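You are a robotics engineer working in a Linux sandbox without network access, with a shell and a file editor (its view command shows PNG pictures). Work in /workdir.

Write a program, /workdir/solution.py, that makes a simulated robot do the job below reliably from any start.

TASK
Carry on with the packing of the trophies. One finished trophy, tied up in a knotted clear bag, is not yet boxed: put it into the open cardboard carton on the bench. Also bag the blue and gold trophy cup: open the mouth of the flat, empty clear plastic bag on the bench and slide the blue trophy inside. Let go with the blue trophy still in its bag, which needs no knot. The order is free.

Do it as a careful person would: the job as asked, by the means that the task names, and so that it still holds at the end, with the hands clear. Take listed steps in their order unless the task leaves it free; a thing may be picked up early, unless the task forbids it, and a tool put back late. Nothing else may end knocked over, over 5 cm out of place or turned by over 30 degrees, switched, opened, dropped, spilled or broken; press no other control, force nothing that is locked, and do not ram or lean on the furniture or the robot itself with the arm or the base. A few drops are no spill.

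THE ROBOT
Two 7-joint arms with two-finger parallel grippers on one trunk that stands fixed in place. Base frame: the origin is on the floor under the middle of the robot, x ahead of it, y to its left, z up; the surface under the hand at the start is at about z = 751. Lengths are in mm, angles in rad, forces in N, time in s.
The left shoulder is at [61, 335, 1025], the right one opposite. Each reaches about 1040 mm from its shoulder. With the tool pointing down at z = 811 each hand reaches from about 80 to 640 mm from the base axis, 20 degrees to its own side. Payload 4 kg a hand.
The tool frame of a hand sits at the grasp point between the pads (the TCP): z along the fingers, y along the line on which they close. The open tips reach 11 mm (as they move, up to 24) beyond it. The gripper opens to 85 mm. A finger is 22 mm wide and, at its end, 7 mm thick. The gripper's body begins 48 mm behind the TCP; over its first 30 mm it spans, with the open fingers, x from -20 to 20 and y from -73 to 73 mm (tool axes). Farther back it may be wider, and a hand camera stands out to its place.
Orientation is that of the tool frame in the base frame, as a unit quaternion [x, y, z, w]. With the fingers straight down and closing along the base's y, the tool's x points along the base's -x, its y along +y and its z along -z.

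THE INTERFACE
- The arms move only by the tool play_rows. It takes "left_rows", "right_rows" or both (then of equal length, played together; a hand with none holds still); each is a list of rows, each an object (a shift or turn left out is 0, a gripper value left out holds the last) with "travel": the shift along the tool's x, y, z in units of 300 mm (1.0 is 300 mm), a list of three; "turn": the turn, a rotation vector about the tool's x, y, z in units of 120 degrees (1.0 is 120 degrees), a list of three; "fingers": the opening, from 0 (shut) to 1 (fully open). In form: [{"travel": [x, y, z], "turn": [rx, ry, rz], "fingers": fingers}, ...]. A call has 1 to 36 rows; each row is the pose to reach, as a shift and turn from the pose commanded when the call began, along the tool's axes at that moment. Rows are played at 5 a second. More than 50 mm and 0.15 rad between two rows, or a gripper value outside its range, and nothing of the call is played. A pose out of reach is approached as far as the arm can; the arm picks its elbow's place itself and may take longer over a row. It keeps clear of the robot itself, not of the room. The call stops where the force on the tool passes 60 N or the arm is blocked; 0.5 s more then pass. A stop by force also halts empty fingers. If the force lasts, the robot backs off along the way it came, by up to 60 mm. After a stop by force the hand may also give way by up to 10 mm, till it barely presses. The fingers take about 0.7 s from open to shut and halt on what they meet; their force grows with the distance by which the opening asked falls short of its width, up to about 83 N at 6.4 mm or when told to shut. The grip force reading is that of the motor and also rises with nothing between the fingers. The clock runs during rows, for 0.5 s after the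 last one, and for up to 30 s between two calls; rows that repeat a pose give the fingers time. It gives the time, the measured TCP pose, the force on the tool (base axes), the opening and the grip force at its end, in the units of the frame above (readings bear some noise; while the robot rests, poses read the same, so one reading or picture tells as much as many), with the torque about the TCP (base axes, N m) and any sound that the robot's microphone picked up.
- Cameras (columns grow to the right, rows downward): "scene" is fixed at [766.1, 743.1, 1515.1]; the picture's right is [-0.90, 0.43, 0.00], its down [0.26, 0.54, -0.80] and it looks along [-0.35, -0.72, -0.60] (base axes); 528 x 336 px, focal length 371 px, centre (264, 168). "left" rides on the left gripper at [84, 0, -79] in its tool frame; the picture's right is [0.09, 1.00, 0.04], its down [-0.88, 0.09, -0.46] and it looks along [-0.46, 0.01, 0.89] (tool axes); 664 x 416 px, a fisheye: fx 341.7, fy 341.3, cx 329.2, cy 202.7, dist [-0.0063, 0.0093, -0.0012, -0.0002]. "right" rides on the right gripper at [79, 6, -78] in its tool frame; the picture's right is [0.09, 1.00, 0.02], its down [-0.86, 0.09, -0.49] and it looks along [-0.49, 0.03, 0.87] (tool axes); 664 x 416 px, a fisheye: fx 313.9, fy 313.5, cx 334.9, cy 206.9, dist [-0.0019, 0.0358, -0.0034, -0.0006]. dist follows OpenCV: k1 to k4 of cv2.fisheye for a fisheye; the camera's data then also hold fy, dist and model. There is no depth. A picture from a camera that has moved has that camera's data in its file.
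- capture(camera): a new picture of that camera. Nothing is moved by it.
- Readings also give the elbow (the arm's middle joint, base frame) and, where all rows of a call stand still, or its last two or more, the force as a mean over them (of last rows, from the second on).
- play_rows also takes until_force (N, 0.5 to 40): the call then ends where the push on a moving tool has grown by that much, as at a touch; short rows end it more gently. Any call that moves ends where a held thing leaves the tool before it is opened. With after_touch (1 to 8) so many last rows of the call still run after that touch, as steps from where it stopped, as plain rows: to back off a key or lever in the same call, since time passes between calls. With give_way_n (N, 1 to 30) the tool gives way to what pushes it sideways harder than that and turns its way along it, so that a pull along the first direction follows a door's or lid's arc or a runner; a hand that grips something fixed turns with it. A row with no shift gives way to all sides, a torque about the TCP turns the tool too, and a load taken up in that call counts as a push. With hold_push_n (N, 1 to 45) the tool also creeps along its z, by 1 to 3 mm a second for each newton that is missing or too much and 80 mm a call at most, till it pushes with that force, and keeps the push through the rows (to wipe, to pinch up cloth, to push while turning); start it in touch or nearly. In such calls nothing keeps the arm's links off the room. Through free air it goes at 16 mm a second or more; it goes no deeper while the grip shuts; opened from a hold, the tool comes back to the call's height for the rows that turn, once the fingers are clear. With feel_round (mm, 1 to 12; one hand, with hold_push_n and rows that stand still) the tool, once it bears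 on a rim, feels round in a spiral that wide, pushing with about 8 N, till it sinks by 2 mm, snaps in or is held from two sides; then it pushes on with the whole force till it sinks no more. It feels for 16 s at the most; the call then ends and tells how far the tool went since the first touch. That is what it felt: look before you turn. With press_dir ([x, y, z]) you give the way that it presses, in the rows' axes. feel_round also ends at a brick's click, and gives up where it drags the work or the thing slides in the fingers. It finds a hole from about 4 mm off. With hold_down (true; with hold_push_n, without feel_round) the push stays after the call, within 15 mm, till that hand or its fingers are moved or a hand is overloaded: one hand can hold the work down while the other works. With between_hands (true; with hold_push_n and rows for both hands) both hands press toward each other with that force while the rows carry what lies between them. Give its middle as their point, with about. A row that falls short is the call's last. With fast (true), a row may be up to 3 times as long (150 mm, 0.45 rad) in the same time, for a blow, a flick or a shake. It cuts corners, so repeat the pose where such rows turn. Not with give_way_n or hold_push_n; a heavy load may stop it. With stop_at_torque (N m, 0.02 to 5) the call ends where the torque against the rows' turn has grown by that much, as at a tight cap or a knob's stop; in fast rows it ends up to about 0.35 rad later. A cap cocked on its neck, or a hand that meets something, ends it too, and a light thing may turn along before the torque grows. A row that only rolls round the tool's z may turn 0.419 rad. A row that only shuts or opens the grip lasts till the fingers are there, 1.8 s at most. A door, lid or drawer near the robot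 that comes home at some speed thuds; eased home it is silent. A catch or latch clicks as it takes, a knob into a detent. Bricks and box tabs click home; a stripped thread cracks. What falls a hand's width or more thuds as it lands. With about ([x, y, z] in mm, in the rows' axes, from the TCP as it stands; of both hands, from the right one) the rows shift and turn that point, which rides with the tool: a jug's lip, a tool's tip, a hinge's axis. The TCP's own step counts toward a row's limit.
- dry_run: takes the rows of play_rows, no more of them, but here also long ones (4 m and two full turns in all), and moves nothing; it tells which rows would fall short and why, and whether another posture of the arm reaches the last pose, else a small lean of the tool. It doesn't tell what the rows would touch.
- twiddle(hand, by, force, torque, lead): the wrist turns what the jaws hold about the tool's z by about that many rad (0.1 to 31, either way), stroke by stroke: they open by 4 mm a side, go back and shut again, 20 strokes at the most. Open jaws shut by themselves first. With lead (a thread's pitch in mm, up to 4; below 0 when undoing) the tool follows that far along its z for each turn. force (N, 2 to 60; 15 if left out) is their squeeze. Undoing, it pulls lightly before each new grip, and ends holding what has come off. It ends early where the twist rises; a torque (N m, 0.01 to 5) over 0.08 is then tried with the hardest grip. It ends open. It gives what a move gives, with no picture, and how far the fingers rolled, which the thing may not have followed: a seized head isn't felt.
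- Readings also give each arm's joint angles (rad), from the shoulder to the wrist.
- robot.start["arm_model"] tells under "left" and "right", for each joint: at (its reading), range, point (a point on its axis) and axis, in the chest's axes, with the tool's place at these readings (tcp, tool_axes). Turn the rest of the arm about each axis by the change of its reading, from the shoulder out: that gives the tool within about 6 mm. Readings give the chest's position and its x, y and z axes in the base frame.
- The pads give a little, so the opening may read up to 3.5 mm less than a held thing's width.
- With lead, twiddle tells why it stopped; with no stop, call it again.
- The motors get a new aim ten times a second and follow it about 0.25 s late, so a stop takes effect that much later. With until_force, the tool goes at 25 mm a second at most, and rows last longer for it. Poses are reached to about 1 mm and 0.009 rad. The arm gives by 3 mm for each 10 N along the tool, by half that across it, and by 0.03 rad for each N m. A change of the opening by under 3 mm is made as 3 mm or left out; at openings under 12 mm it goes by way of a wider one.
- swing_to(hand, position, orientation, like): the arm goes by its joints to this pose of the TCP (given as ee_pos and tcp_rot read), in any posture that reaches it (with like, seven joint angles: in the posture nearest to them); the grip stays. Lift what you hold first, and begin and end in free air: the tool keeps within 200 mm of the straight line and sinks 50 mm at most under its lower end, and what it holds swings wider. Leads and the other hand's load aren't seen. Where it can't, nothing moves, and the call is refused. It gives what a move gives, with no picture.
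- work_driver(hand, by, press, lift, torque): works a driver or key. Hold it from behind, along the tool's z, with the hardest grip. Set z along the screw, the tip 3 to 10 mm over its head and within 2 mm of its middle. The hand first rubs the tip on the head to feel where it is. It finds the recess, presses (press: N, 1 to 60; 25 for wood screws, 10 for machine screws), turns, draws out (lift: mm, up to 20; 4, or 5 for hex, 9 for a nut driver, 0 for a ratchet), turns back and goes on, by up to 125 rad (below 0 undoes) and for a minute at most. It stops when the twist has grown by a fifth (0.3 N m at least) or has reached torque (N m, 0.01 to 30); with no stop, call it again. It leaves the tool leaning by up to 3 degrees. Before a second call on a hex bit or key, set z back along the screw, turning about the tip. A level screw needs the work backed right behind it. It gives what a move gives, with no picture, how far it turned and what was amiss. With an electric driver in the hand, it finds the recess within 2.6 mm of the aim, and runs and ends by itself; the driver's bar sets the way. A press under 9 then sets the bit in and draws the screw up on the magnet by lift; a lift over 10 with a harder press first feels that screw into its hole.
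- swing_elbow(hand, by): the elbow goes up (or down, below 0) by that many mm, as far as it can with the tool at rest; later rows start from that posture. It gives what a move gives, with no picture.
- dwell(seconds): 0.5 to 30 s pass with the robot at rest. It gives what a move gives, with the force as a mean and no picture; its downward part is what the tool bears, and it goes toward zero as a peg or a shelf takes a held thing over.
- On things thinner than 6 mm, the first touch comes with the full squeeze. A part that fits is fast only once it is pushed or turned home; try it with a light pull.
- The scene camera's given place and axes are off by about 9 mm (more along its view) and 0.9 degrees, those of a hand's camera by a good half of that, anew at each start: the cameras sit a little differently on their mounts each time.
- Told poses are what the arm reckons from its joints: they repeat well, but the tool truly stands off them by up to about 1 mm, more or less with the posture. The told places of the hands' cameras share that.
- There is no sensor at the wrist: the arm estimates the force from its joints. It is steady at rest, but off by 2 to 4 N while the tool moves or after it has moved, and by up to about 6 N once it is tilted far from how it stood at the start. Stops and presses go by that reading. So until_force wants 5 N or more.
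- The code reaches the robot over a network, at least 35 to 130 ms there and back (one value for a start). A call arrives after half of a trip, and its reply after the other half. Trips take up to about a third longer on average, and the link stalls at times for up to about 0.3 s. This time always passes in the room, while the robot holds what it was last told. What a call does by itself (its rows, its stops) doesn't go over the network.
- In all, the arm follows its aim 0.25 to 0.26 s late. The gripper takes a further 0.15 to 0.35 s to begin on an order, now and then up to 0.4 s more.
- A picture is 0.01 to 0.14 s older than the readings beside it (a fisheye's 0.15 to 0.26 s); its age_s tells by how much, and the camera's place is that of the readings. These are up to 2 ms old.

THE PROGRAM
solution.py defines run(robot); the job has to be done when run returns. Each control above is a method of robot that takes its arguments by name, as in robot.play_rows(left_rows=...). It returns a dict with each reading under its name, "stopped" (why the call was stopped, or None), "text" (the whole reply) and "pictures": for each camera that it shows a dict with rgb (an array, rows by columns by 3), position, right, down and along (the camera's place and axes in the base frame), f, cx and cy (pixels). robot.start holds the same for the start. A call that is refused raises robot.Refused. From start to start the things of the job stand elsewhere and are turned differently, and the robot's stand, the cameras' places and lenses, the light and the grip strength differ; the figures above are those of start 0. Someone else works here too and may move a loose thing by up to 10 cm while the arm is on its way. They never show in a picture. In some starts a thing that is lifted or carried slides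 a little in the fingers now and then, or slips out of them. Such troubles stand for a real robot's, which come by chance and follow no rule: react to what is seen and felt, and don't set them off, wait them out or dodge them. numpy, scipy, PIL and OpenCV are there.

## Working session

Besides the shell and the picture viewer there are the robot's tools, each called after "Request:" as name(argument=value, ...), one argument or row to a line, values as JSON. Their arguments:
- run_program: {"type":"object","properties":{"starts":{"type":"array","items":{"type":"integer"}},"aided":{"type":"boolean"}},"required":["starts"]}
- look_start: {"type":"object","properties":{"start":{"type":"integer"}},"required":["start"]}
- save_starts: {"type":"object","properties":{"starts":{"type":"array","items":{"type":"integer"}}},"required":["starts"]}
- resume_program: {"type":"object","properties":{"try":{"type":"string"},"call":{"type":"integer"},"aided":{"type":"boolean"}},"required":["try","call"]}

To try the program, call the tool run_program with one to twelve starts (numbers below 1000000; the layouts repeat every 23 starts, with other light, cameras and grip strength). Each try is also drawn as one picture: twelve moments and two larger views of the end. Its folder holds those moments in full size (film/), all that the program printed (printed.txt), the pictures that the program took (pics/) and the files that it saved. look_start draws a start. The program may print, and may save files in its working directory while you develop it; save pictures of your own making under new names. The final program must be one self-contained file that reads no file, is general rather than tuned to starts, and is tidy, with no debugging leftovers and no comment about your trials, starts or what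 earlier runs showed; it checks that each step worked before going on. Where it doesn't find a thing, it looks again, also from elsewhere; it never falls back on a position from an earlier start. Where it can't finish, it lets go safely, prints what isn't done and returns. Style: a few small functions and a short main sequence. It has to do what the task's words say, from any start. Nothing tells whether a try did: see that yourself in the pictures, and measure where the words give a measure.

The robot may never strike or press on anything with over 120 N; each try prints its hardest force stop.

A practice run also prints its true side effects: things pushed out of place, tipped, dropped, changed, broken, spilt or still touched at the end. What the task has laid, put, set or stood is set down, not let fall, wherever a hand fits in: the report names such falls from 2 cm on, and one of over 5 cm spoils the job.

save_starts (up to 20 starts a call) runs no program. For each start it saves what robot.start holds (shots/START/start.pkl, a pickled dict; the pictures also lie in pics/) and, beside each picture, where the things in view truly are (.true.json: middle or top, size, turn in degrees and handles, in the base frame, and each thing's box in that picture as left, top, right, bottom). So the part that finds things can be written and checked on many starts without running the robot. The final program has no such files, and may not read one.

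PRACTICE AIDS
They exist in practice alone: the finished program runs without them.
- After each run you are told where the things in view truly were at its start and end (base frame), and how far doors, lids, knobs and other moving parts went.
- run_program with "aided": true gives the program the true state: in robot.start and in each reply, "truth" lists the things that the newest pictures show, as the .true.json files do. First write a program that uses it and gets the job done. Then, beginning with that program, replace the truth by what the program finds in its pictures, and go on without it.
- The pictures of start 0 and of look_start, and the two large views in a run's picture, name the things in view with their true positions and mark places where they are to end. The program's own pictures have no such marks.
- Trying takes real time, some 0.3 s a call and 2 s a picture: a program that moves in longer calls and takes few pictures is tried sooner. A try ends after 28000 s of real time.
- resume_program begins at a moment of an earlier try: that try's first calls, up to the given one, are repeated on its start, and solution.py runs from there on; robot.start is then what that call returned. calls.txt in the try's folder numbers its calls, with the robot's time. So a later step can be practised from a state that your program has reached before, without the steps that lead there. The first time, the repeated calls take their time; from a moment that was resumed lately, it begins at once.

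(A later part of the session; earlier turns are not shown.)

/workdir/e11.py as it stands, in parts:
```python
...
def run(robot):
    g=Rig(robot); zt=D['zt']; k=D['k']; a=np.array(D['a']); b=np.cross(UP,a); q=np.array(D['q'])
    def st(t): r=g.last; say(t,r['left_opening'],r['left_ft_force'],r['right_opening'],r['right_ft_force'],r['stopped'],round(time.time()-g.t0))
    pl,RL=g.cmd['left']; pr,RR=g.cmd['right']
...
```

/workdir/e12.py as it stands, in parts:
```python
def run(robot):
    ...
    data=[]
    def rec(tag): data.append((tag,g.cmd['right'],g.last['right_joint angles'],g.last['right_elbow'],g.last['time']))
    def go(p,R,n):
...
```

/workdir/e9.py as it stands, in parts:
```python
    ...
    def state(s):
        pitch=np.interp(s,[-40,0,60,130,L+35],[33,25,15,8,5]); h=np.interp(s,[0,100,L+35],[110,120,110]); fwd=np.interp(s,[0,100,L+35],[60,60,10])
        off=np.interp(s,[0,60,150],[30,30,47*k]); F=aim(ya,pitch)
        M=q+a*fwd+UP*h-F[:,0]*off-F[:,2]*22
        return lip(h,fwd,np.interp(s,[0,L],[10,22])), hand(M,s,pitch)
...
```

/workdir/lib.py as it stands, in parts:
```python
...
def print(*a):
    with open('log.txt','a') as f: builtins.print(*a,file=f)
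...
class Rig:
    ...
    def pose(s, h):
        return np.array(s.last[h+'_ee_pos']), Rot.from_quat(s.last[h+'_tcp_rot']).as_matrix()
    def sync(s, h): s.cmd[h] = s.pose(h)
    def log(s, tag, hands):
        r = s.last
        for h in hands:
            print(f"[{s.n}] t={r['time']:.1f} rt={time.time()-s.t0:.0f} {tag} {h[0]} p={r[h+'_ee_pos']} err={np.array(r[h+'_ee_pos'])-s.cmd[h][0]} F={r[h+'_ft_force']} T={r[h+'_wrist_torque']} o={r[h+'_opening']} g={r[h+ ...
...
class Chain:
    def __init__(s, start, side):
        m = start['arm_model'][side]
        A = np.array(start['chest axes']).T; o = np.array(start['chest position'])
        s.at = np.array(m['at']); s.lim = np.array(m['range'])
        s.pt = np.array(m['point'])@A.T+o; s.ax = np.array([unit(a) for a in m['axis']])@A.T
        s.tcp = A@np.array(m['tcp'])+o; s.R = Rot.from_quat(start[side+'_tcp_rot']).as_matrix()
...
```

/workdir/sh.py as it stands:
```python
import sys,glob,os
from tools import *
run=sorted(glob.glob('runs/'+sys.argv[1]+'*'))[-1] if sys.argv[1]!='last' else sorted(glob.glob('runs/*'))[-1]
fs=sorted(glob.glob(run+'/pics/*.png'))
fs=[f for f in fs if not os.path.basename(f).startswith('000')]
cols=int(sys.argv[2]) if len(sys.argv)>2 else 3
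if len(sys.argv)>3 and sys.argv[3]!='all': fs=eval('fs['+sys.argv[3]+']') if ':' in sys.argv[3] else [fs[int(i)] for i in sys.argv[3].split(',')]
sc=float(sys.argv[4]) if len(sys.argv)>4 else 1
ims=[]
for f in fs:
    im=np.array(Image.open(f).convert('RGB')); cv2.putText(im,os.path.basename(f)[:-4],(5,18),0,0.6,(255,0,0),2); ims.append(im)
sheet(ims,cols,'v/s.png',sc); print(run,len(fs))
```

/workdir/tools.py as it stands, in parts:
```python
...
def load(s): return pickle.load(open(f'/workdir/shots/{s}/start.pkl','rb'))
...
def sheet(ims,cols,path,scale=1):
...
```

```bash
cd /workdir && cat > col.py <<'EOF'
from tools import *
import sys
ims=[]
for s,cn in ((23,'left'),(23,'right'),(27,'left'),(27,'right'),(30,'left'),(41,'left')):
    c=load(s)['pictures'][cn]; im=cv2.GaussianBlur(c['rgb'].astype(np.float32),(0,0),0.7); L=np.log(im+10)
    t=L[...,2]-L[...,1]; u=L[...,1]-L[...,0]
    w=(im[...,0]>1.1*im[...,2])&(im[...,0]>70); t0=np.median(t[w]); u0=np.median(u[w]); print(s,cn,t0,u0)
    f=lambda x,k:cv2.applyColorMap(np.clip(128+x*k,0,255).astype(np.uint8),cv2.COLORMAP_TURBO)
    ims+=[c['rgb'],f(t-t0,200),f(u-u0,300)]
sheet(ims,3,'v/s.png',0.85)
EOF
python col.py
```

```text
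23 left -0.26536512 -0.174258
23 right -0.29345274 -0.10212374
27 left -0.20557308 -0.16953039
27 right -0.33737183 -0.12341595
30 left -0.1685276 -0.1558311
41 left -0.3325448 -0.08992505
```

View /workdir/v/s.png

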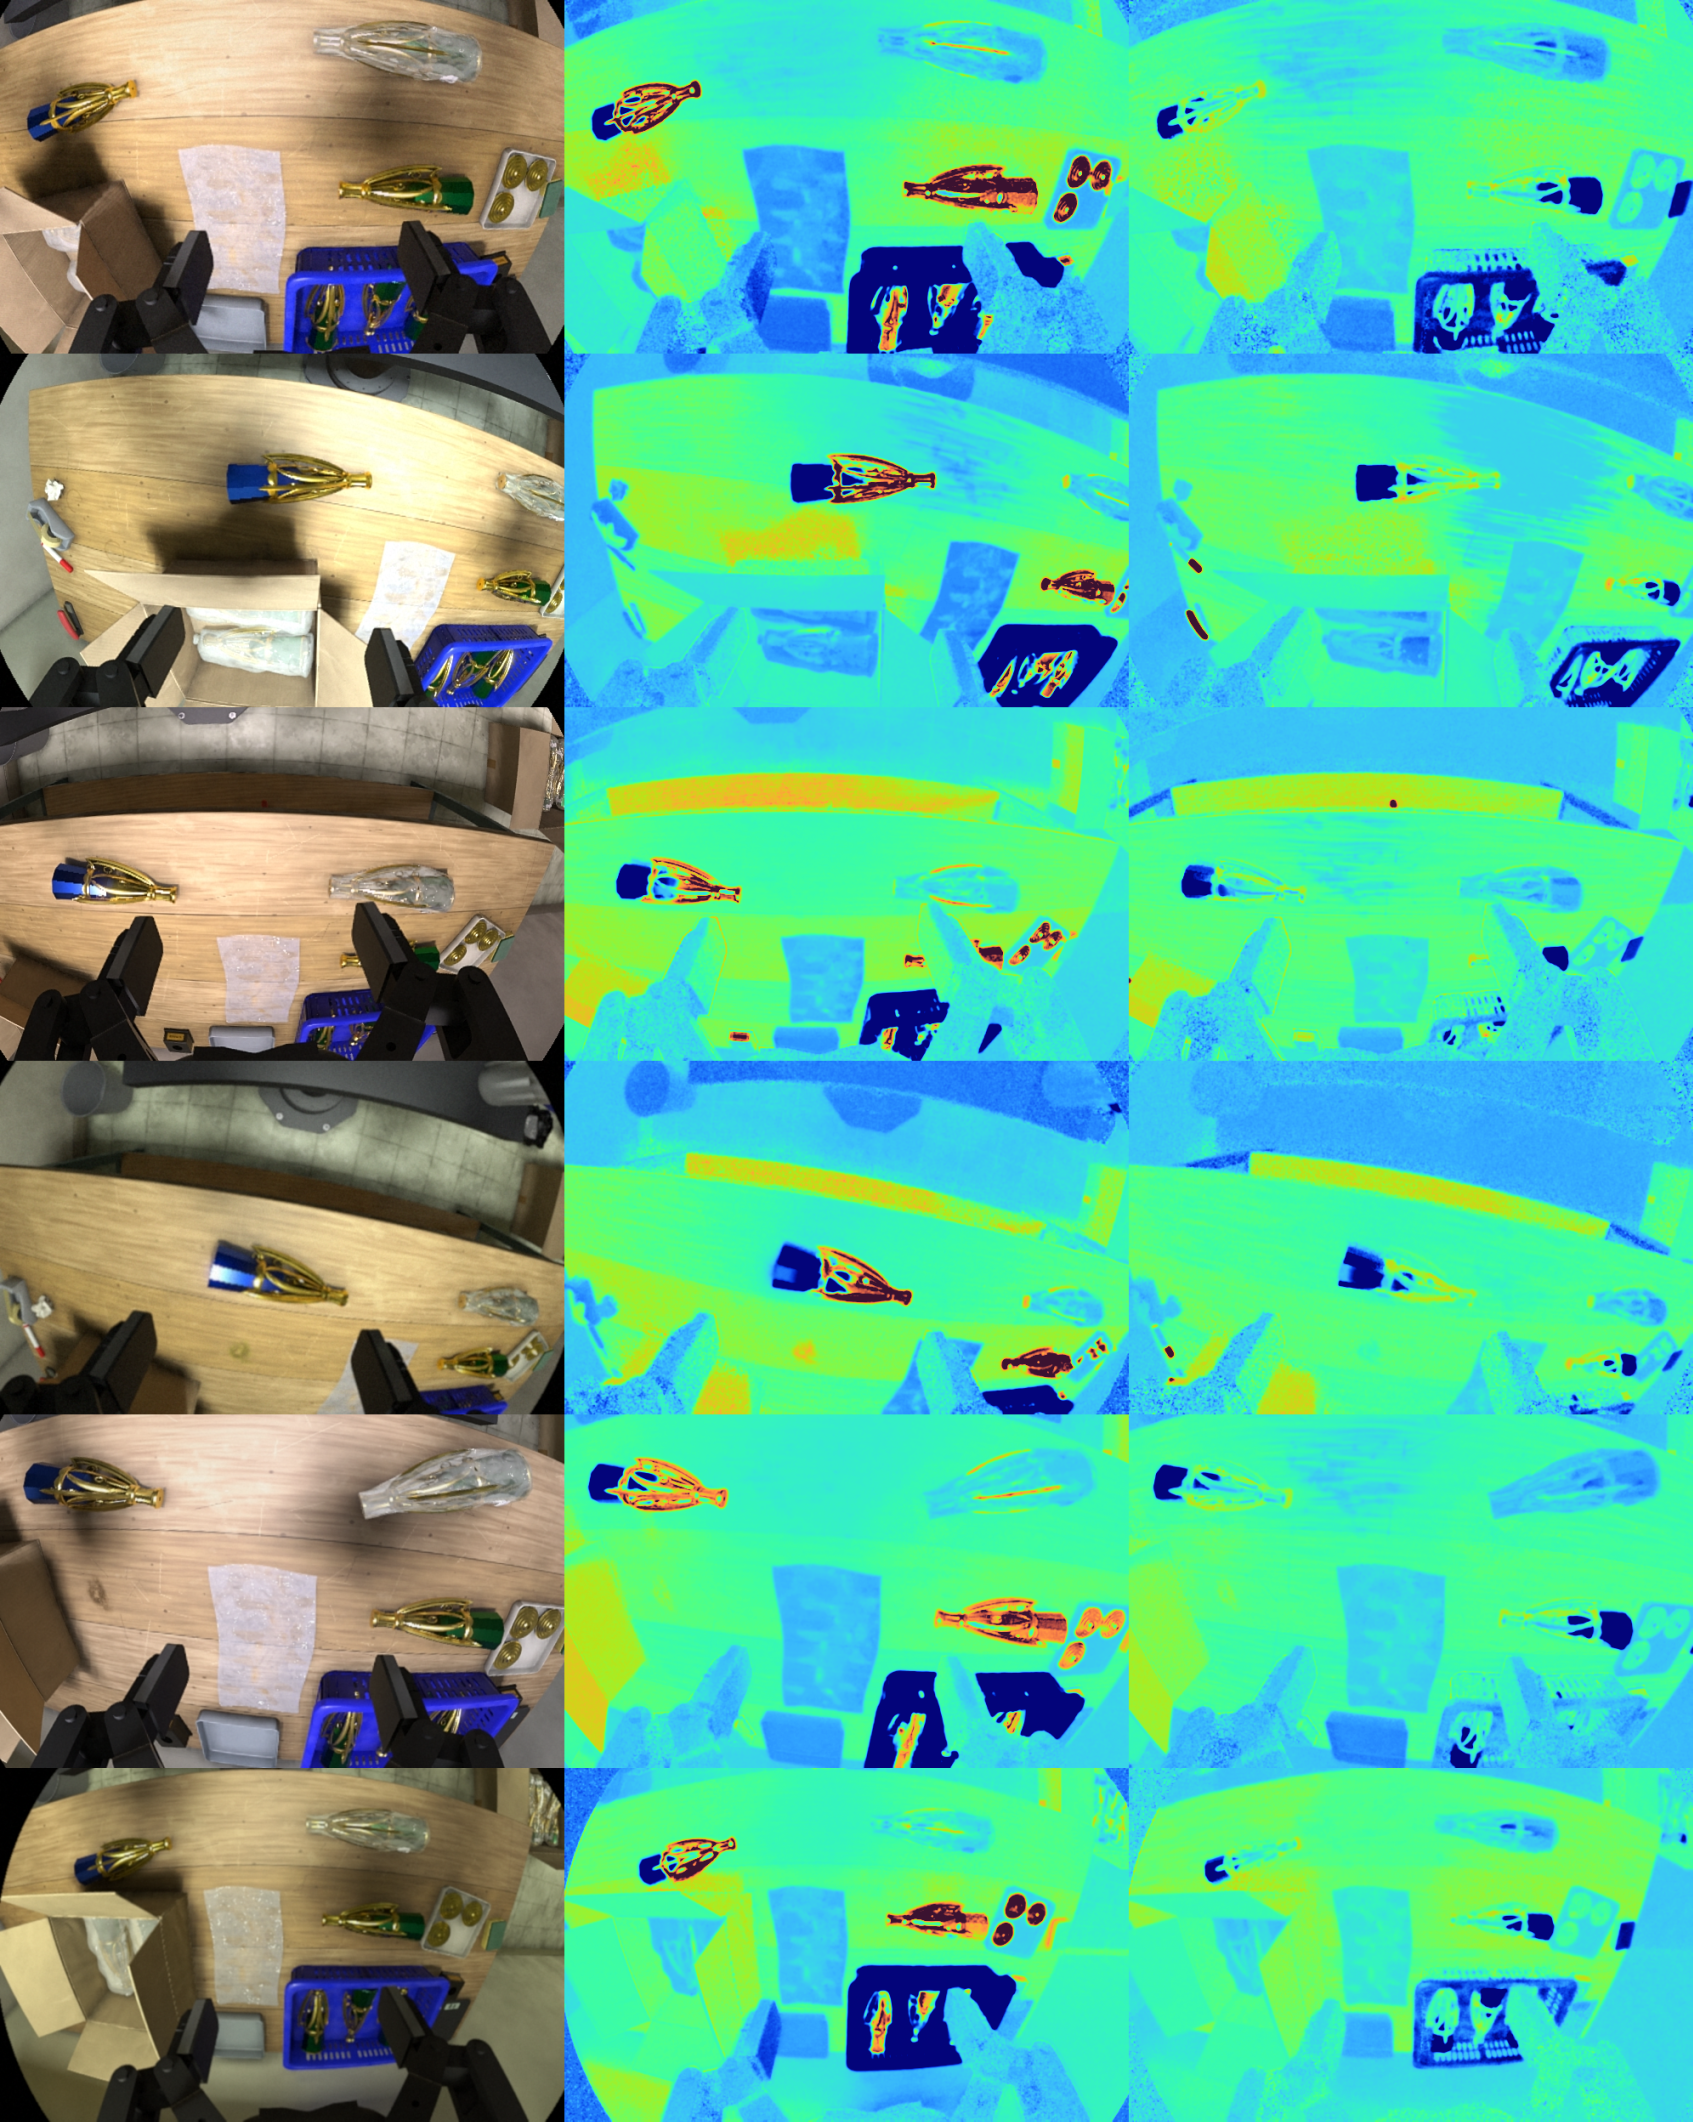

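```bash
mkdir -p /workdir/src && cd /workdir && cat > src/a_base.py <<'EOF'
"""Box the knotted trophy pack and slide the blue trophy into the flat bag.

Poses are 4 x 4 matrices in the base frame; lengths are in mm, angles in degrees, joints in rad.
The sizes of things are nominal ones and are multiplied by the measured scale of the workplace.
"""
import itertools

import cv2
import numpy as np
from scipy import ndimage, optimize
from scipy.spatial.transform import Rotation

X, Y, Z = np.eye(3)
HANDS = ('left', 'right')
FULL_OPENING = 85.
WRIST_BEHIND_TCP = 310.


class Setback(Exception):
    """A step did not work."""


# ---------------------------------------------------------------- geometry

def unit(v):
    return v / np.linalg.norm(v, axis=-1, keepdims=True)


def shift(*v):
    pose = np.eye(4)
    pose[:3, 3] = np.ravel(v)
    return pose


def turn(axis, degrees):
    pose = np.eye(4)
    pose[:3, :3] = cv2.Rodrigues(axis * np.radians(degrees))[0]
    return pose


def inverse(pose):
    return np.linalg.inv(pose)


def place(pose):
    return pose[..., :3, 3]


def apply(pose, points):
    """Points (n, 3) given in a frame, or in each of many frames, as seen from the base."""
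    return np.asarray(points, float) @ np.swapaxes(pose[..., :3, :3], -1, -2) + pose[..., None, :3, 3]


def heading(v):
    return np.degrees(np.arctan2(v[1], v[0]))


def pointing(at, yaw, pitch):
    """A frame whose z points along yaw and pitch degrees below level; its x (the camera's side) is on top."""
    return shift(at) @ turn(Z, yaw) @ turn(Y, pitch - 90) @ turn(X, 180)


def difference(a, b):
    """The shift and the rotation vector, in a's axes, that lead from pose a to pose b."""
    step = inverse(a) @ b
    return place(step), Rotation.from_matrix(step[..., :3, :3]).as_rotvec()


def between(a, b, count):
    """Evenly spaced poses after a, up to b; a and b may be stacks of poses."""
    travel, spin = difference(a, b)
    poses = []
    for part in np.arange(1, count + 1) / count:
        step = np.broadcast_to(np.eye(4), a.shape).copy()
        step[..., :3, :3] = Rotation.from_rotvec(spin * part).as_matrix()
        step[..., :3, 3] = travel * part
        poses.append(a @ step)
    return poses


def steps(a, b, length, angle):
    """How many steps of at most that length (mm) and angle (rad) lead from a to b."""
    travel, spin = (np.linalg.norm(v, axis=-1).max() for v in difference(a, b))
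    return int(max(travel / length, spin / angle)) + 1


# ---------------------------------------------------------------- the robot

class Arm:
    """The kinematics of one arm, for many postures at once."""

    def __init__(self, start, hand):
        model = start['arm_model'][hand]
        chest = shift(start['chest position'])
        chest[:3, :3] = np.transpose(start['chest axes'])
        self.inward = 1 if hand == 'right' else -1
        self.zero, self.limits = np.array(model['at']), np.array(model['range']).T
        self.points, self.axes = apply(chest, model['point']), unit(np.array(model['axis']) @ chest[:3, :3].T)
        self.tool = shift(apply(chest, [model['tcp']]))
        self.tool[:3, :3] = Rotation.from_quat(start[hand + '_tcp_rot']).as_matrix()
        self.shoulder = self.points[1]

    def forward(self, joints):
        """The tool's poses, a point on each joint's axis and those axes."""
        link, points, axes = np.tile(np.eye(4), (len(joints), 1, 1)), [], []
        for point, axis, angles in zip(self.points, self.axes, (joints - self.zero).T):
            points.append(apply(link, [point])[:, 0])
            axes.append(link[:, :3, :3] @ axis)
            step = np.tile(np.eye(4), (len(joints), 1, 1))
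            step[:, :3, :3] = Rotation.from_rotvec(angles[:, None] * axis).as_matrix()
            step[:, :3, 3] = point - step[:, :3, :3] @ point
            link = link @ step
        return link @ self.tool, np.stack(points, 1), np.stack(axes, 1)

    def follow(self, joints, goals, rounds=3):
        """The postures reached by the least joint motion, as the robot does it, and the mm they fall short."""
        for remaining in range(rounds, -1, -1):
            tool, points, axes = self.forward(joints)
            spin = Rotation.from_matrix(goals[:, :3, :3] @ np.swapaxes(tool[:, :3, :3], 1, 2)).as_rotvec()
            error = np.hstack([(place(goals) - place(tool)) / 300, spin])
            if not remaining:
                return joints, 300 * np.linalg.norm(error, axis=1)
            effect = np.concatenate([np.cross(axes, place(tool)[:, None] - points) / 300, axes], 2)
            damped = np.swapaxes(effect, 1, 2) @ effect + 1e-3 * np.eye(6)
            step = (effect @ np.linalg.solve(damped, error[..., None]))[..., 0]
            step /= np.maximum(1, np.abs(step).max(1, keepdims=True) / .4)
            joints = np.clip(joints + step, self.limits[0] + .06, self.limits[1] - .06)

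    def upright(self, pose):
        """The untwisted posture, elbow up, for a pose."""
        wrist = place(pose) - WRIST_BEHIND_TCP * pose[:3, 2] - self.shoulder
        swing = self.inward * np.arctan2(wrist[1], wrist[0])
        joints = np.array([[swing, .3, 0, 1.4, 0, 1.4, roll] for roll in (-2., 0., 2.)])
        for _ in range(8):
            joints[:, 0], joints[:, 2] = swing, 0
            joints, short = self.follow(joints, np.array([pose] * 3), 4)
        return joints[np.argmin(short + np.abs(joints[:, 4:]).sum(1))]


class Rig:
    """The robot's controls, in terms of poses."""

    def __init__(self, robot):
        self.robot, self.state = robot, robot.start
        self.arms = {hand: Arm(robot.start, hand) for hand in HANDS}
        self.mounts = {camera: np.zeros(6) for camera in HANDS + ('scene',)}

    def pose(self, hand):
        pose = shift(self.state[hand + '_ee_pos'])
        pose[:3, :3] = Rotation.from_quat(self.state[hand + '_tcp_rot']).as_matrix()
        return pose

    def joints(self, hand):
        return np.array(self.state[hand + '_joint angles'])

    def opening(self, hand):
        return self.state[hand + '_opening']

    def force(self, hand):
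        return np.array(self.state[hand + '_ft_force'])

    def look(self, camera):
        return View(self.robot.capture(camera=camera)['pictures'][camera], camera, self)

    def try_move(self, ways, pace=45., opening=None, **options):
        """Take each hand through its list of poses, at most pace mm a row; tell whether they all arrived."""
        ends = {hand: [self.pose(hand)] + list(way) for hand, way in ways.items()}
        paths = {hand: [] for hand in ways}
        for leg in range(len(next(iter(ways.values())))):
            count = max(steps(*way[leg:leg + 2], pace, min(.135, .03 + pace / 400)) for way in ends.values())
            for hand, way in ends.items():
                paths[hand] += between(*way[leg:leg + 2], count)
        fingers = {} if opening is None else {'fingers': opening / FULL_OPENING}
        for first in range(0, len(next(iter(paths.values()))), 36):
            parts = {hand: np.array(path[first:first + 36]) for hand, path in paths.items()}
            rows = {hand + '_rows': [dict(travel=(travel / 300).tolist(), turn=(np.degrees(spin) / 120).tolist(), **fingers)
                                     for travel, spin in zip(*difference(self.pose(hand), part))]
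                    for hand, part in parts.items()}
            self.state = self.robot.play_rows(**rows, **options)
            if self.state['stopped'] or any(steps(self.pose(hand), part[-1], 8, .06) > 1 for hand, part in parts.items()):
                return False
        return True

    def move(self, hand, *way, **options):
        if not self.try_move({hand: way}, **options):
            raise Setback(f'the {hand} hand did not get there ({self.state["stopped"] or "out of reach"})')

    def grip(self, hand, opening, rows=2, **options):
        self.state = self.robot.play_rows(**{hand + '_rows': [{'fingers': opening / FULL_OPENING}] * rows}, **options)
        return self.opening(hand)

    def untwist(self, hand):
        """Bring the arm into its upright posture, leaving the tool where it is."""
        pose = self.pose(hand)
        joints = self.arms[hand].upright(pose)
        if np.abs(joints - self.joints(hand)).max() > .25:
            self.state = self.robot.swing_to(hand=hand, position=place(pose).tolist(), like=joints.tolist(),
                                             orientation=Rotation.from_matrix(pose[:3, :3]).as_quat().tolist())

EOF
cat > t3.py <<'EOF'
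exec(open('src/a_base.py').read())
from tools import load, truth
np.set_printoptions(precision=2,suppress=True,linewidth=200)
class Rb: pass
def survey_poses(z):
    return {'left':[pointing([400,450,z],-90,62),pointing([480,90,z],-50,25),pointing([480,150,z],0,62)],
            'right':[pointing([390,-250,z],170,120),pointing([360,-540,z],70,62),pointing([380,-540,z],15,25)]}
for s in range(43):
    r=Rb(); r.start=load(s); rig=Rig(r)
    z=min(rig.pose(h)[2,3] for h in HANDS)+30; out=[]
    for h in HANDS:
        A=rig.arms[h]; P=rig.pose(h); P2=P.copy(); P2[:3,3]=[360,-220*A.inward,z]
        q=rig.joints(h)[None]
        for T in between(P,P2,4): q,e=A.follow(q,T[None])
        qh=A.upright(P2); T,_,_=A.forward(q+(qh-q)*np.linspace(0,1,11)[:,None]); dev=np.abs(place(T)-place(P2)).max(0)
        q=qh[None]; P=P2; worst=0; qs=[]
        for G in survey_poses(z)[h]:
            for T in between(P,G,12): q,e=A.follow(q,T[None]); worst=max(worst,e[0]); qs.append(q[0])
            P=G
        out+=[h,dev.round(),round(worst,1),np.abs(qs).max(0)]
    print(s,*out)
EOF
python t3.py
```

```text
0 left [0. 0. 0.] 0.0 [0.31 0.3  0.7  2.19 1.53 1.92 2.77] right [26. 12. 44.] 0.0 [0.49 0.32 0.96 2.1  1.15 1.94 2.77]
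1 left [0. 0. 0.] 101.0 [0.48 0.33 1.05 1.93 1.18 1.98 2.76] right [0. 0. 0.] 116.1 [0.75 0.35 0.75 1.85 1.09 1.98 2.78]
2 left [0. 0. 0.] 85.1 [0.44 0.32 0.96 1.96 1.2  1.98 2.76] right [0. 0. 0.] 97.5 [0.68 0.34 0.77 1.88 1.09 1.98 2.78]
3 left [0. 0. 0.] 73.5 [0.4  0.31 0.9  1.98 1.22 1.98 2.76] right [26.  9. 34.] 84.5 [0.64 0.33 0.77 1.91 1.09 1.98 2.78]
4 left [0. 0. 0.] 48.5 [0.34 0.31 0.8  2.04 1.27 1.98 2.76] right [0. 0. 0.] 56.9 [0.55 0.33 0.83 1.96 1.1  1.98 2.78]
5 left [0. 0. 0.] 38.8 [0.33 0.3  0.77 2.06 1.3  1.98 2.76] right [0. 0. 0.] 46.4 [0.53 0.32 0.86 1.97 1.1  1.98 2.78]
6 left [0. 0. 0.] 43.8 [0.34 0.3  0.78 2.04 1.28 1.98 2.76] right [36. 15. 45.] 51.7 [0.55 0.32 0.84 1.97 1.1  1.98 2.77]
7 left [0. 0. 0.] 83.7 [0.43 0.32 0.95 1.96 1.2  1.98 2.75] right [32. 12. 40.] 95.1 [0.68 0.34 0.76 1.89 1.09 1.98 2.79]
8 left [0. 0. 0.] 74.0 [0.41 0.31 0.9  1.98 1.22 1.98 2.76] right [0. 0. 0.] 85.9 [0.64 0.33 0.78 1.9  1.09 1.98 2.78]
9 left [0. 0. 1.] 0.0 [0.34 0.31 0.63 2.28 1.73 1.81 2.77] right [0. 0. 1.] 0.0 [0.54 0.33 0.97 2.18 1.2  1.82 2.77]
10 left [0. 0. 0.] 101.8 [0.48 0.33 1.05 1.93 1.18 1.98 2.76] right [0. 0. 0.] 116.6 [0.75 0.35 0.75 1.85 1.09 1.98 2.78]
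11 left [0. 0. 0.] 27.8 [0.31 0.3  0.74 2.08 1.33 1.98 2.76] right [0. 0. 0.] 35.5 [0.5  0.32 0.9  1.99 1.11 1.98 2.77]
12 left [0. 0. 1.] 0.0 [0.35 0.31 0.6  2.3  1.78 1.77 2.77] right [ 1.  2. 22.] 0.0 [0.56 0.34 0.97 2.2  1.21 1.8  2.77]
13 left [0. 0. 0.] 25.4 [0.31 0.3  0.74 2.08 1.34 1.98 2.76] right [0. 0. 0.] 33.2 [0.5  0.32 0.91 2.   1.11 1.98 2.78]
14 left [0. 0. 0.] 83.3 [0.43 0.32 0.94 1.96 1.2  1.98 2.76] right [0. 0. 0.] 95.6 [0.67 0.34 0.77 1.89 1.09 1.98 2.78]
15 left [0. 0. 0.] 73.1 [0.4  0.31 0.9  1.98 1.22 1.98 2.76] right [2. 0. 2.] 84.6 [0.64 0.33 0.77 1.91 1.09 1.98 2.78]
16 left [0. 0. 0.] 47.5 [0.34 0.3  0.8  2.04 1.27 1.98 2.76] right [ 2. 20. 39.] 55.8 [0.55 0.33 0.83 1.96 1.1  1.98 2.77]
17 left [0. 0. 0.] 0.0 [0.31 0.3  0.71 2.14 1.44 1.97 2.76] right [33. 15. 48.] 1.9 [0.48 0.32 0.95 2.06 1.13 1.98 2.77]
18 left [0. 0. 0.] 0.0 [0.31 0.3  0.67 2.24 1.63 1.86 2.77] right [ 1.  3. 19.] 0.0 [0.51 0.33 0.98 2.14 1.18 1.88 2.77]
19 left [0. 0. 0.] 78.0 [0.42 0.32 0.92 1.98 1.21 1.98 2.76] right [0. 0. 0.] 89.6 [0.65 0.33 0.78 1.9  1.09 1.98 2.78]
20 left [0. 0. 0.] 0.0 [0.32 0.3  0.64 2.26 1.69 1.82 2.77] right [0. 0. 1.] 0.0 [0.52 0.33 0.98 2.17 1.19 1.84 2.77]
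21 left [0. 0. 0.] 103.5 [0.49 0.33 1.06 1.93 1.18 1.98 2.76] right [0. 0. 0.] 118.4 [0.75 0.35 0.75 1.85 1.09 1.98 2.78]
22 left [0. 0. 0.] 36.0 [0.32 0.3  0.76 2.06 1.31 1.98 2.76] right [0. 0. 0.] 43.0 [0.52 0.32 0.88 1.98 1.1  1.98 2.77]
23 left [0. 0. 1.] 0.0 [0.33 0.31 0.64 2.27 1.71 1.81 2.77] right [ 0.  3. 22.] 0.0 [0.54 0.33 0.97 2.18 1.2  1.83 2.77]
24 left [0. 0. 0.] 100.9 [0.48 0.33 1.04 1.93 1.18 1.98 2.76] right [0. 0. 0.] 116.2 [0.75 0.35 0.75 1.85 1.09 1.98 2.78]
25 left [0. 0. 0.] 86.3 [0.44 0.32 0.96 1.96 1.2  1.98 2.76] right [0. 0. 0.] 98.8 [0.68 0.34 0.77 1.88 1.09 1.98 2.78]
26 left [0. 0. 0.] 72.3 [0.4  0.31 0.89 1.99 1.22 1.98 2.76] right [0. 0. 0.] 83.7 [0.63 0.33 0.78 1.91 1.09 1.98 2.78]
27 left [0. 0. 0.] 48.0 [0.34 0.31 0.8  2.04 1.27 1.98 2.76] right [0. 0. 0.] 56.4 [0.55 0.33 0.83 1.96 1.1  1.98 2.78]
28 left [0. 0. 0.] 38.2 [0.32 0.3  0.77 2.06 1.3  1.98 2.76] right [1. 1. 3.] 46.0 [0.53 0.32 0.86 1.98 1.1  1.98 2.77]
29 left [0. 0. 0.] 44.5 [0.34 0.3  0.79 2.04 1.28 1.98 2.76] right [ 6.  2. 13.] 52.8 [0.55 0.32 0.84 1.96 1.1  1.98 2.78]
30 left [0. 0. 0.] 83.3 [0.43 0.32 0.95 1.96 1.21 1.98 2.76] right [14.  4. 22.] 94.7 [0.67 0.34 0.76 1.89 1.09 1.98 2.78]
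31 left [0. 0. 0.] 74.8 [0.41 0.32 0.9  1.98 1.22 1.98 2.76] right [0. 0. 0.] 86.3 [0.64 0.33 0.78 1.9  1.09 1.98 2.78]
32 left [0. 0. 0.] 0.0 [0.3  0.3  0.7  2.17 1.5  1.93 2.77] right [1. 0. 4.] 0.0 [0.47 0.32 0.97 2.09 1.15 1.95 2.77]
33 left [0. 0. 0.] 102.0 [0.48 0.33 1.05 1.93 1.18 1.98 2.76] right [0. 0. 0.] 117.2 [0.75 0.35 0.75 1.85 1.09 1.98 2.78]
34 left [0. 0. 0.] 27.8 [0.31 0.3  0.74 2.08 1.33 1.98 2.76] right [0. 0. 0.] 35.9 [0.5  0.32 0.9  1.99 1.11 1.98 2.78]
35 left [0. 0. 0.] 24.8 [0.31 0.3  0.74 2.08 1.34 1.98 2.76] right [0. 0. 0.] 31.9 [0.49 0.32 0.91 2.   1.11 1.98 2.77]
36 left [0. 0. 1.] 0.0 [0.34 0.31 0.63 2.28 1.73 1.8  2.77] right [ 1.  3. 24.] 0.0 [0.54 0.33 0.97 2.18 1.2  1.82 2.77]
37 left [0. 0. 0.] 82.6 [0.43 0.32 0.94 1.97 1.21 1.98 2.76] right [0. 0. 0.] 94.5 [0.67 0.34 0.77 1.89 1.09 1.98 2.78]
38 left [0. 0. 0.] 72.7 [0.4  0.31 0.89 1.99 1.22 1.98 2.76] right [1. 0. 1.] 83.6 [0.63 0.33 0.78 1.91 1.09 1.98 2.78]
39 left [0. 0. 0.] 48.8 [0.35 0.31 0.81 2.04 1.27 1.98 2.76] right [ 4. 10. 23.] 57.1 [0.56 0.33 0.82 1.95 1.1  1.98 2.77]
40 left [0. 0. 0.] 0.0 [0.31 0.3  0.7  2.19 1.53 1.92 2.76] right [ 4.  2. 14.] 0.0 [0.48 0.32 0.97 2.1  1.15 1.93 2.77]
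41 left [0. 0. 0.] 43.6 [0.34 0.3  0.78 2.05 1.29 1.98 2.76] right [0. 0. 0.] 51.2 [0.53 0.33 0.85 1.97 1.1  1.98 2.77]
42 left [0. 0. 0.] 77.8 [0.42 0.32 0.92 1.97 1.21 1.98 2.76] right [0. 0. 0.] 89.4 [0.65 0.34 0.77 1.9  1.09 1.98 2.78]
```

```bash
cd /workdir && python - <<'EOF'
import re
s=open('t3.py').read()
a=s.index('def survey_poses'); b=s.index('for s in range')
s=s[:a]+'''def leaning(at, camera, toward, degrees):
    return shift(at) @ turn(turn(Z, toward)[:3, 1], -degrees) @ pointing(0 * Z, camera, 90)
def survey_poses(z):
    return {'left':[leaning([430,300,z],270,0,15),leaning([480,90,z],310,310,65),leaning([480,150,z],0,0,28)],
            'right':[leaning([390,-250,z],170,-10,30),leaning([390,-420,z],90,0,30),leaning([380,-540,z],15,15,65)]}
'''+s[b:]
s=s.replace("dev=np.abs(place(T)-place(P2)).max(0)","dev=np.r_[(place(T)-place(P2)).max(0),(place(T)-place(P2)).min(0)]")
open('t3.py','w').write(s)
EOF
python t3.py | sed -n '1,8p;11p;17,19p;22p'
```

```text
0 left [ 0.  0. -0. -0.  0. -0.] 0.0 [0.34 0.15 0.68 2.19 1.53 1.6  2.7 ] right [ -0.   1.  44. -26. -12.  -0.] 0.0 [0.36 0.33 1.53 2.1  1.18 1.59 2.77]
1 left [ 0.  0. -0. -0. -0. -0.] 0.0 [0.34 0.2  0.6  1.94 1.12 1.91 2.7 ] right [ 0.  0. -0. -0. -0. -0.] 0.0 [0.38 0.3  1.13 1.86 0.97 1.89 2.78]
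2 left [ 0.  0. -0. -0. -0. -0.] 0.0 [0.34 0.2  0.62 1.97 1.15 1.87 2.7 ] right [ 0.  0. -0. -0. -0. -0.] 0.0 [0.38 0.31 1.15 1.89 0.98 1.85 2.78]
3 left [ 0.  0. -0. -0. -0. -0.] 0.0 [0.34 0.19 0.63 1.99 1.18 1.85 2.7 ] right [ -0.   3.  34. -26.  -9.  -0.] 0.0 [0.37 0.31 1.17 1.91 0.99 1.83 2.78]
4 left [ 0.  0. -0. -0. -0. -0.] 0.0 [0.34 0.19 0.65 2.04 1.25 1.78 2.7 ] right [ 0.  0. -0. -0. -0. -0.] 0.0 [0.38 0.32 1.23 1.96 1.01 1.77 2.78]
5 left [ 0.  0. -0. -0. -0. -0.] 0.0 [0.34 0.18 0.66 2.06 1.29 1.76 2.7 ] right [ 0.  0.  0. -0. -0. -0.] 0.0 [0.37 0.32 1.26 1.98 1.02 1.74 2.78]
6 left [ 0.  0. -0. -0. -0. -0.] 0.0 [0.34 0.19 0.65 2.05 1.26 1.78 2.7 ] right [  0.   3.  45. -36. -15.  -0.] 0.0 [0.37 0.32 1.23 1.97 1.02 1.75 2.77]
7 left [ 0.  0. -0. -0. -0. -0.] 0.0 [0.34 0.2  0.62 1.97 1.15 1.87 2.69] right [ -0.   4.  40. -32. -12.  -0.] 0.0 [0.37 0.31 1.15 1.89 0.99 1.85 2.79]
10 left [ 0.  0. -0. -0. -0. -0.] 0.0 [0.34 0.2  0.6  1.94 1.11 1.91 2.7 ] right [ 0.  0. -0. -0. -0. -0.] 0.0 [0.38 0.3  1.13 1.86 0.97 1.89 2.78]
16 left [ 0.  0. -0. -0. -0. -0.] 0.0 [0.34 0.19 0.65 2.04 1.25 1.79 2.7 ] right [  2.  20.  -0.  -0.  -0. -39.] 0.0 [0.37 0.32 1.23 1.96 1.01 1.76 2.77]
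17 left [ 0.  0. -0. -0.  0. -0.] 0.0 [0.34 0.17 0.68 2.14 1.44 1.65 2.7 ] right [  0.   2.  48. -33. -15.  -0.] 0.0 [0.36 0.33 1.43 2.06 1.1  1.64 2.77]
18 left [ 0.  0. -0. -0.  0. -0.] 0.0 [0.34 0.13 0.66 2.24 1.63 1.53 2.7 ] right [  1.   3.   0.  -0.  -0. -19.] 0.1 [0.37 0.33 1.52 2.15 1.21 1.66 2.77]
21 left [ 0.  0. -0. -0. -0. -0.] 0.0 [0.34 0.2  0.6  1.93 1.11 1.91 2.7 ] right [ 0.  0. -0. -0. -0. -0.] 0.0 [0.39 0.3  1.13 1.86 0.97 1.89 2.78]
```

```bash
cd /workdir && python - <<'EOF'
s=open('src/a_base.py').read()
a=s.index('    def untwist')
s=s[:a]+'''    def untwist(self, hand):
        """Bring the arm into its upright posture, in hops so short that the tool hardly strays."""
        pose, arm, now = self.pose(hand), self.arms[hand], self.joints(hand)
        change = arm.upright(pose) - now
        hops = int(np.abs(change).max() / .7 + .65)
        for hop in range(1, hops + 1):
            joints, _ = arm.follow((now + change * hop / hops)[None], pose[None], 8)
            self.state = self.robot.swing_to(hand=hand, position=place(pose).tolist(), like=joints[0].tolist(),
                                             orientation=Rotation.from_matrix(pose[:3, :3]).as_quat().tolist())

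'''
s=s.replace('''def difference(a, b):''','''def leaning(at, camera, toward, degrees):
    """A tool that points down with its camera on the given side, then tipped to point toward a heading."""
    return shift(at) @ turn(turn(Z, toward)[:3, 1], -degrees) @ pointing(0 * Z, camera, 90)


def difference(a, b):''')
open('src/a_base.py','w').write(s)
EOF
cat > e13.py <<'EOF'
import pickle
def View(p,camera,rig): return dict(p,camera=camera,tool=rig.pose(camera) if camera in HANDS else None,opening=rig.opening(camera) if camera in HANDS else None)
def run(robot):
    rig=Rig(robot); views=[View(p,c,rig) for c,p in robot.start['pictures'].items()]
    z=min(rig.pose(h)[2,3] for h in HANDS)+30
    stations=[(leaning([360,220,z],180,0,0),leaning([360,-220,z],180,0,0)),
              (leaning([430,300,z],270,0,15),leaning([390,-250,z],170,-10,30)),
              (leaning([480,90,z],310,310,65),leaning([390,-420,z],90,0,30)),
              (leaning([480,150,z],0,0,28),leaning([380,-540,z],15,15,65))]
    for i,(l,r) in enumerate(stations):
        ok=rig.try_move({'left':[l],'right':[r]},opening=0.)
        if i==0:
            for h in HANDS: rig.untwist(h)
        views+=[rig.look(h) for h in HANDS]
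        if not ok: print('short',i,rig.state['stopped'])
    views.append(rig.look('scene'))
    print(rig.joints('left'),rig.joints('right'))
    pickle.dump((robot.start,views,rig.state),open('data.pkl','wb'))
EOF
cat src/a_base.py e13.py > solution.py
```

```text
(no output)
```

Request:
run_program(
  starts=[46,47],
  aided=true,
)

```text
start 46: the program ran to its end; ended at 13 s after 13 calls; force stops 0; side effects: stock cup lies mostly off the cloth; picture: runs/020_start46/film.png
truly, at the start (base frame, mm): knotted trophy pack middle [382.0, 310.0, 775.0], turned 2.0 degrees; packing carton middle [704.0, -302.0, 822.0], turned -83.0 degrees; trophy cup middle [397.0, -217.0, 783.0], turned 86.0 degrees; clear plastic bag middle [660.0, 24.0, 753.0]; packing carton near flap middle [512.0, -327.0, 944.0], turned to 140.2 degrees (shut 0.0, open 140.0); packing carton left flap middle [680.0, -119.0, 953.0], turned to 125.0 degrees (shut 0.0, open 125.0)
truly, at the end (base frame, mm): knotted trophy pack middle [382.0, 310.0, 775.0], turned 2.0 degrees; packing carton middle [704.0, -302.0, 822.0], turned -83.0 degrees; trophy cup middle [397.0, -217.0, 783.0], turned 86.0 degrees; clear plastic bag middle [660.0, 24.0, 753.0]; packing carton near flap middle [512.0, -327.0, 944.0], turned to 140.2 degrees (shut 0.0, open 140.0); packing carton left flap middle [680.0, -119.0, 953.0], turned to 125.0 degrees (shut 0.0, open 125.0); packing carton right flap middle [725.0, -462.0, 963.0], turned to 104.0 degrees (shut 0.0, open 110.0); trophy cup middle [584.0, 314.0, 783.0], turned -104.0 degrees
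truly, parts that move: packing carton near flap turns from 0 (shut) to 140 (open) degrees: 140.2 at the start, 140.2 to 140.2 on the way, 140.2 at the end; packing carton left flap turns from 0 (shut) to 125 (open) degrees: 125 at the start, 125 to 125 on the way, 125 at the end; packing carton right flap turns from 0 (shut) to 110 (open) degrees: 104 at the start, 104 to 104 on the way, 104 at the end
[-0.243  0.086 -0.89   1.517  0.377  1.187 -0.707] [ 0.251 -0.258  1.443  2.058 -0.972  1.185  1.892]

start 47: the program ran to its end; ended at 16 s after 15 calls; force stops 0; side effects: stock cup lies mostly off the cloth; picture: runs/020_start47/film.png
truly, at the start (base frame, mm): knotted trophy pack middle [378.0, 388.0, 891.0], turned 3.0 degrees; packing carton middle [770.0, -505.0, 945.0], turned -13.0 degrees; trophy cup middle [408.0, -204.0, 901.0], turned 71.0 degrees; clear plastic bag middle [725.0, 93.0, 867.0]; packing carton left flap middle [566.0, -457.0, 1093.0], turned to 125.0 degrees (shut 0.0, open 125.0)
truly, at the end (base frame, mm): knotted trophy pack middle [378.0, 388.0, 891.0], turned 3.0 degrees; packing carton middle [770.0, -505.0, 945.0], turned -13.0 degrees; trophy cup middle [408.0, -204.0, 901.0], turned 71.0 degrees; clear plastic bag middle [725.0, 93.0, 867.0]; packing carton left flap middle [566.0, -457.0, 1093.0], turned to 125.0 degrees (shut 0.0, open 125.0); trophy lid middle [623.0, -544.0, 913.0], turned -1.0 degrees; packing carton near flap middle [720.0, -719.0, 1084.0], turned to 140.0 degrees (shut 0.0, open 140.0)
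truly, parts that move: packing carton left flap turns from 0 (shut) to 125 (open) degrees: 125 at the start, 125 to 125 on the way, 125 at the end; packing carton rear flap turns from 0 (shut) to 110 (open) degrees: 96 at the start, 96 to 96 on the way, 96 at the end; packing carton near flap turns from 0 (shut) to 140 (open) degrees: 140 at the start, 140 to 140 on the way, 140 at the end
[-0.112  0.101 -0.798  1.258  0.377  1.422 -0.658] [-0.11  -0.197  1.107  1.862 -0.983  1.361  1.7  ]
```

```bash
cd /workdir && python sh.py last 3 && cat runs/*_start46/calls.txt
```

```text
runs/020_start47 9
1 1.9 s play_rows
2 2.1 s capture
3 2.2 s capture
4 6.0 s play_rows
5 6.1 s capture
6 6.2 s capture
7 9.2 s play_rows
8 9.3 s capture
9 9.4 s capture
10 13.0 s play_rows
11 13.1 s capture
12 13.2 s capture
13 13.4 s capture
```

View /workdir/v/s.png

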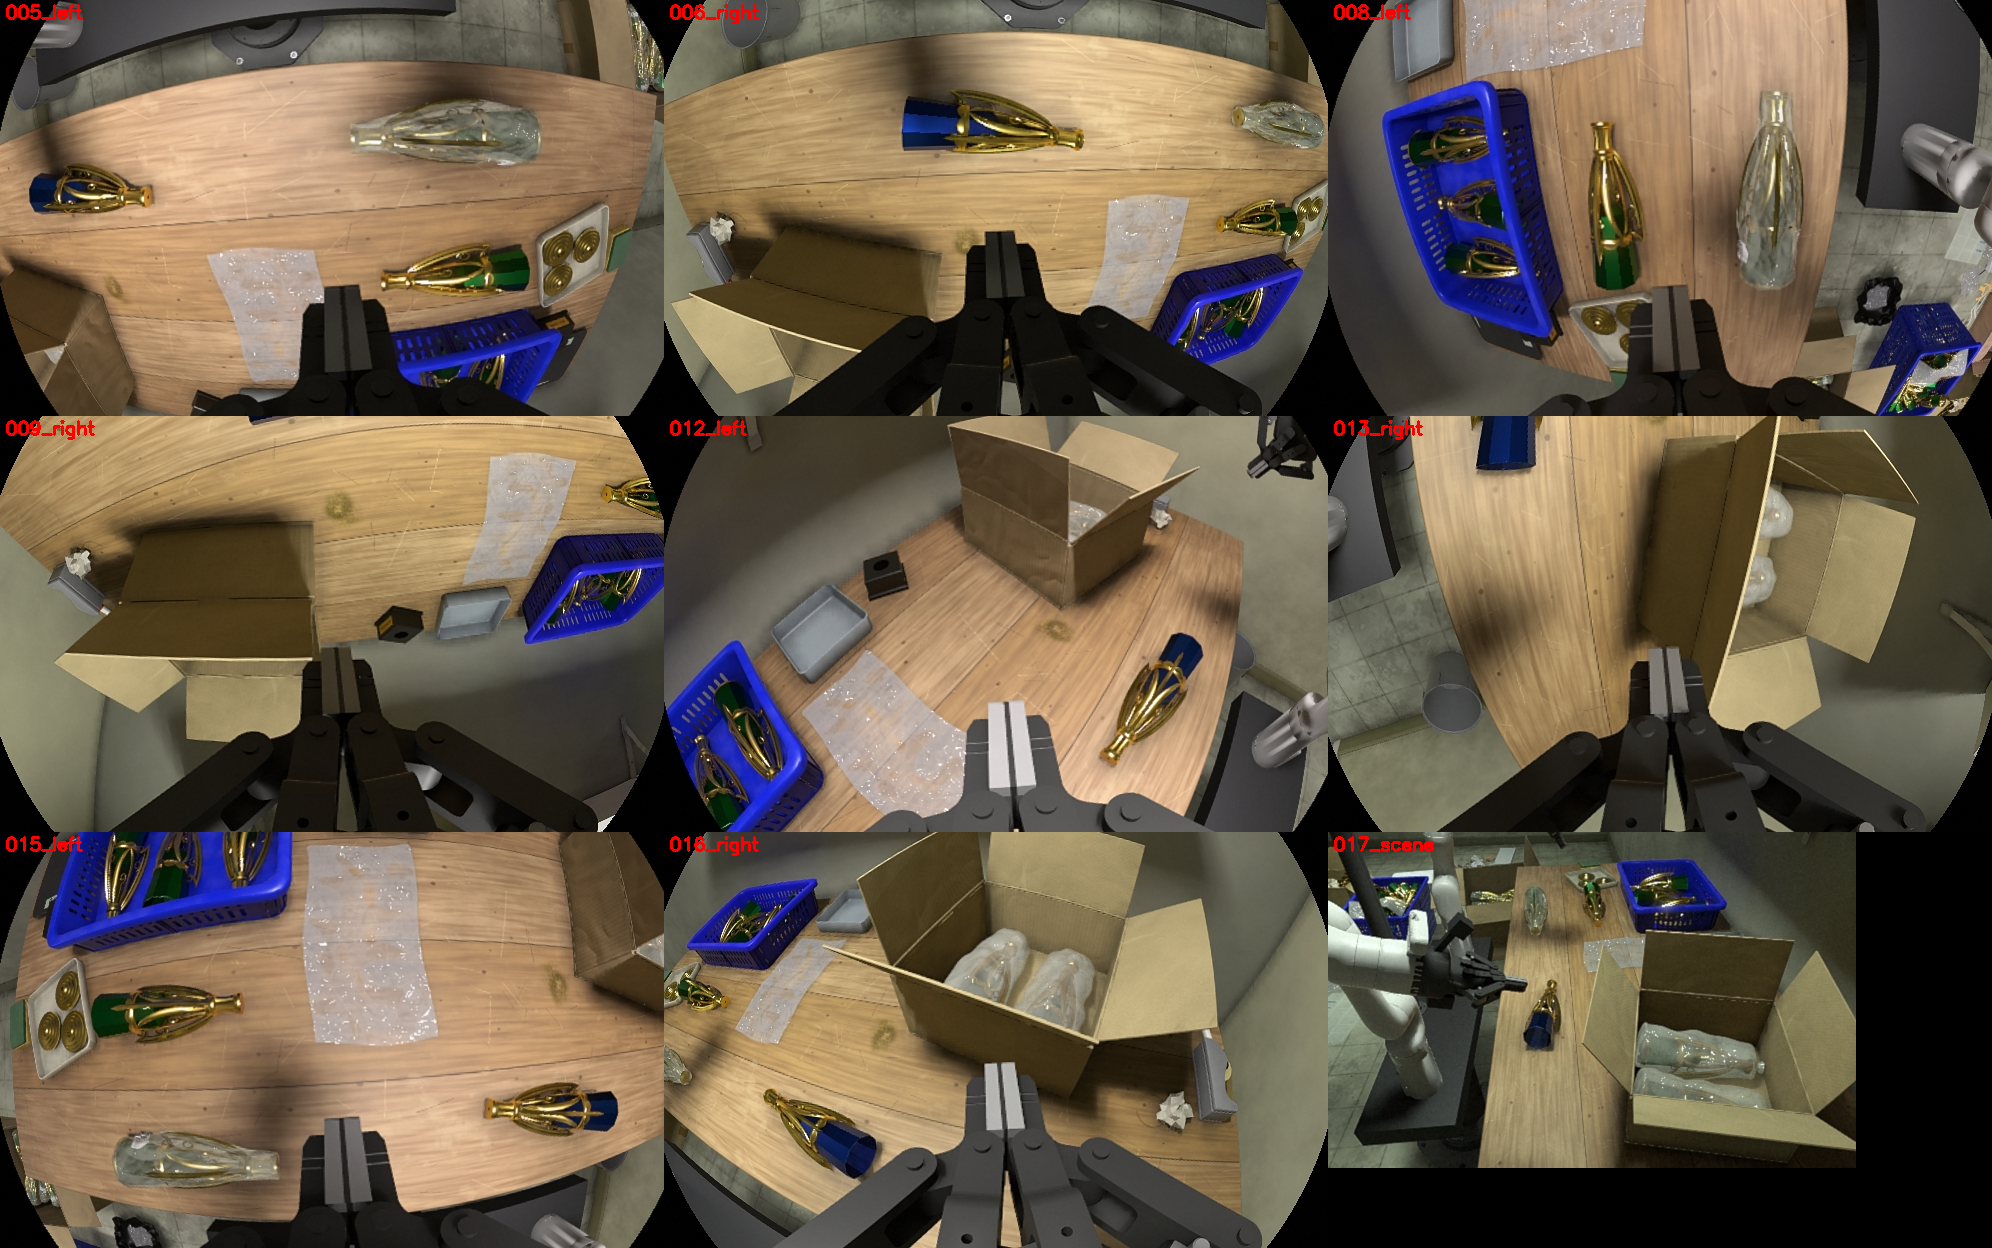

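```bash
cd /workdir && python - <<'EOF'
s=open('src/a_base.py').read()
s=s.replace('''    def look(self, camera):
        return View(self.robot.capture(camera=camera)['pictures'][camera], camera, self)
''','''    def look(self, *cameras):
        self.state = self.robot.dwell(seconds=.5)
        return [View(self.robot.capture(camera=camera)['pictures'][camera], camera, self) for camera in cameras]
''')
open('src/a_base.py','w').write(s)
s=open('e13.py').read()
s=s.replace("views+=[rig.look(h) for h in HANDS]","views+=rig.look(*HANDS)").replace("views.append(rig.look('scene'))","views+=rig.look('scene')").replace("    print(rig.joints('left'),rig.joints('right'))\n","")
open('e13.py','w').write(s)
EOF
cat src/a_base.py e13.py > solution.py
```

```text
(no output)
```

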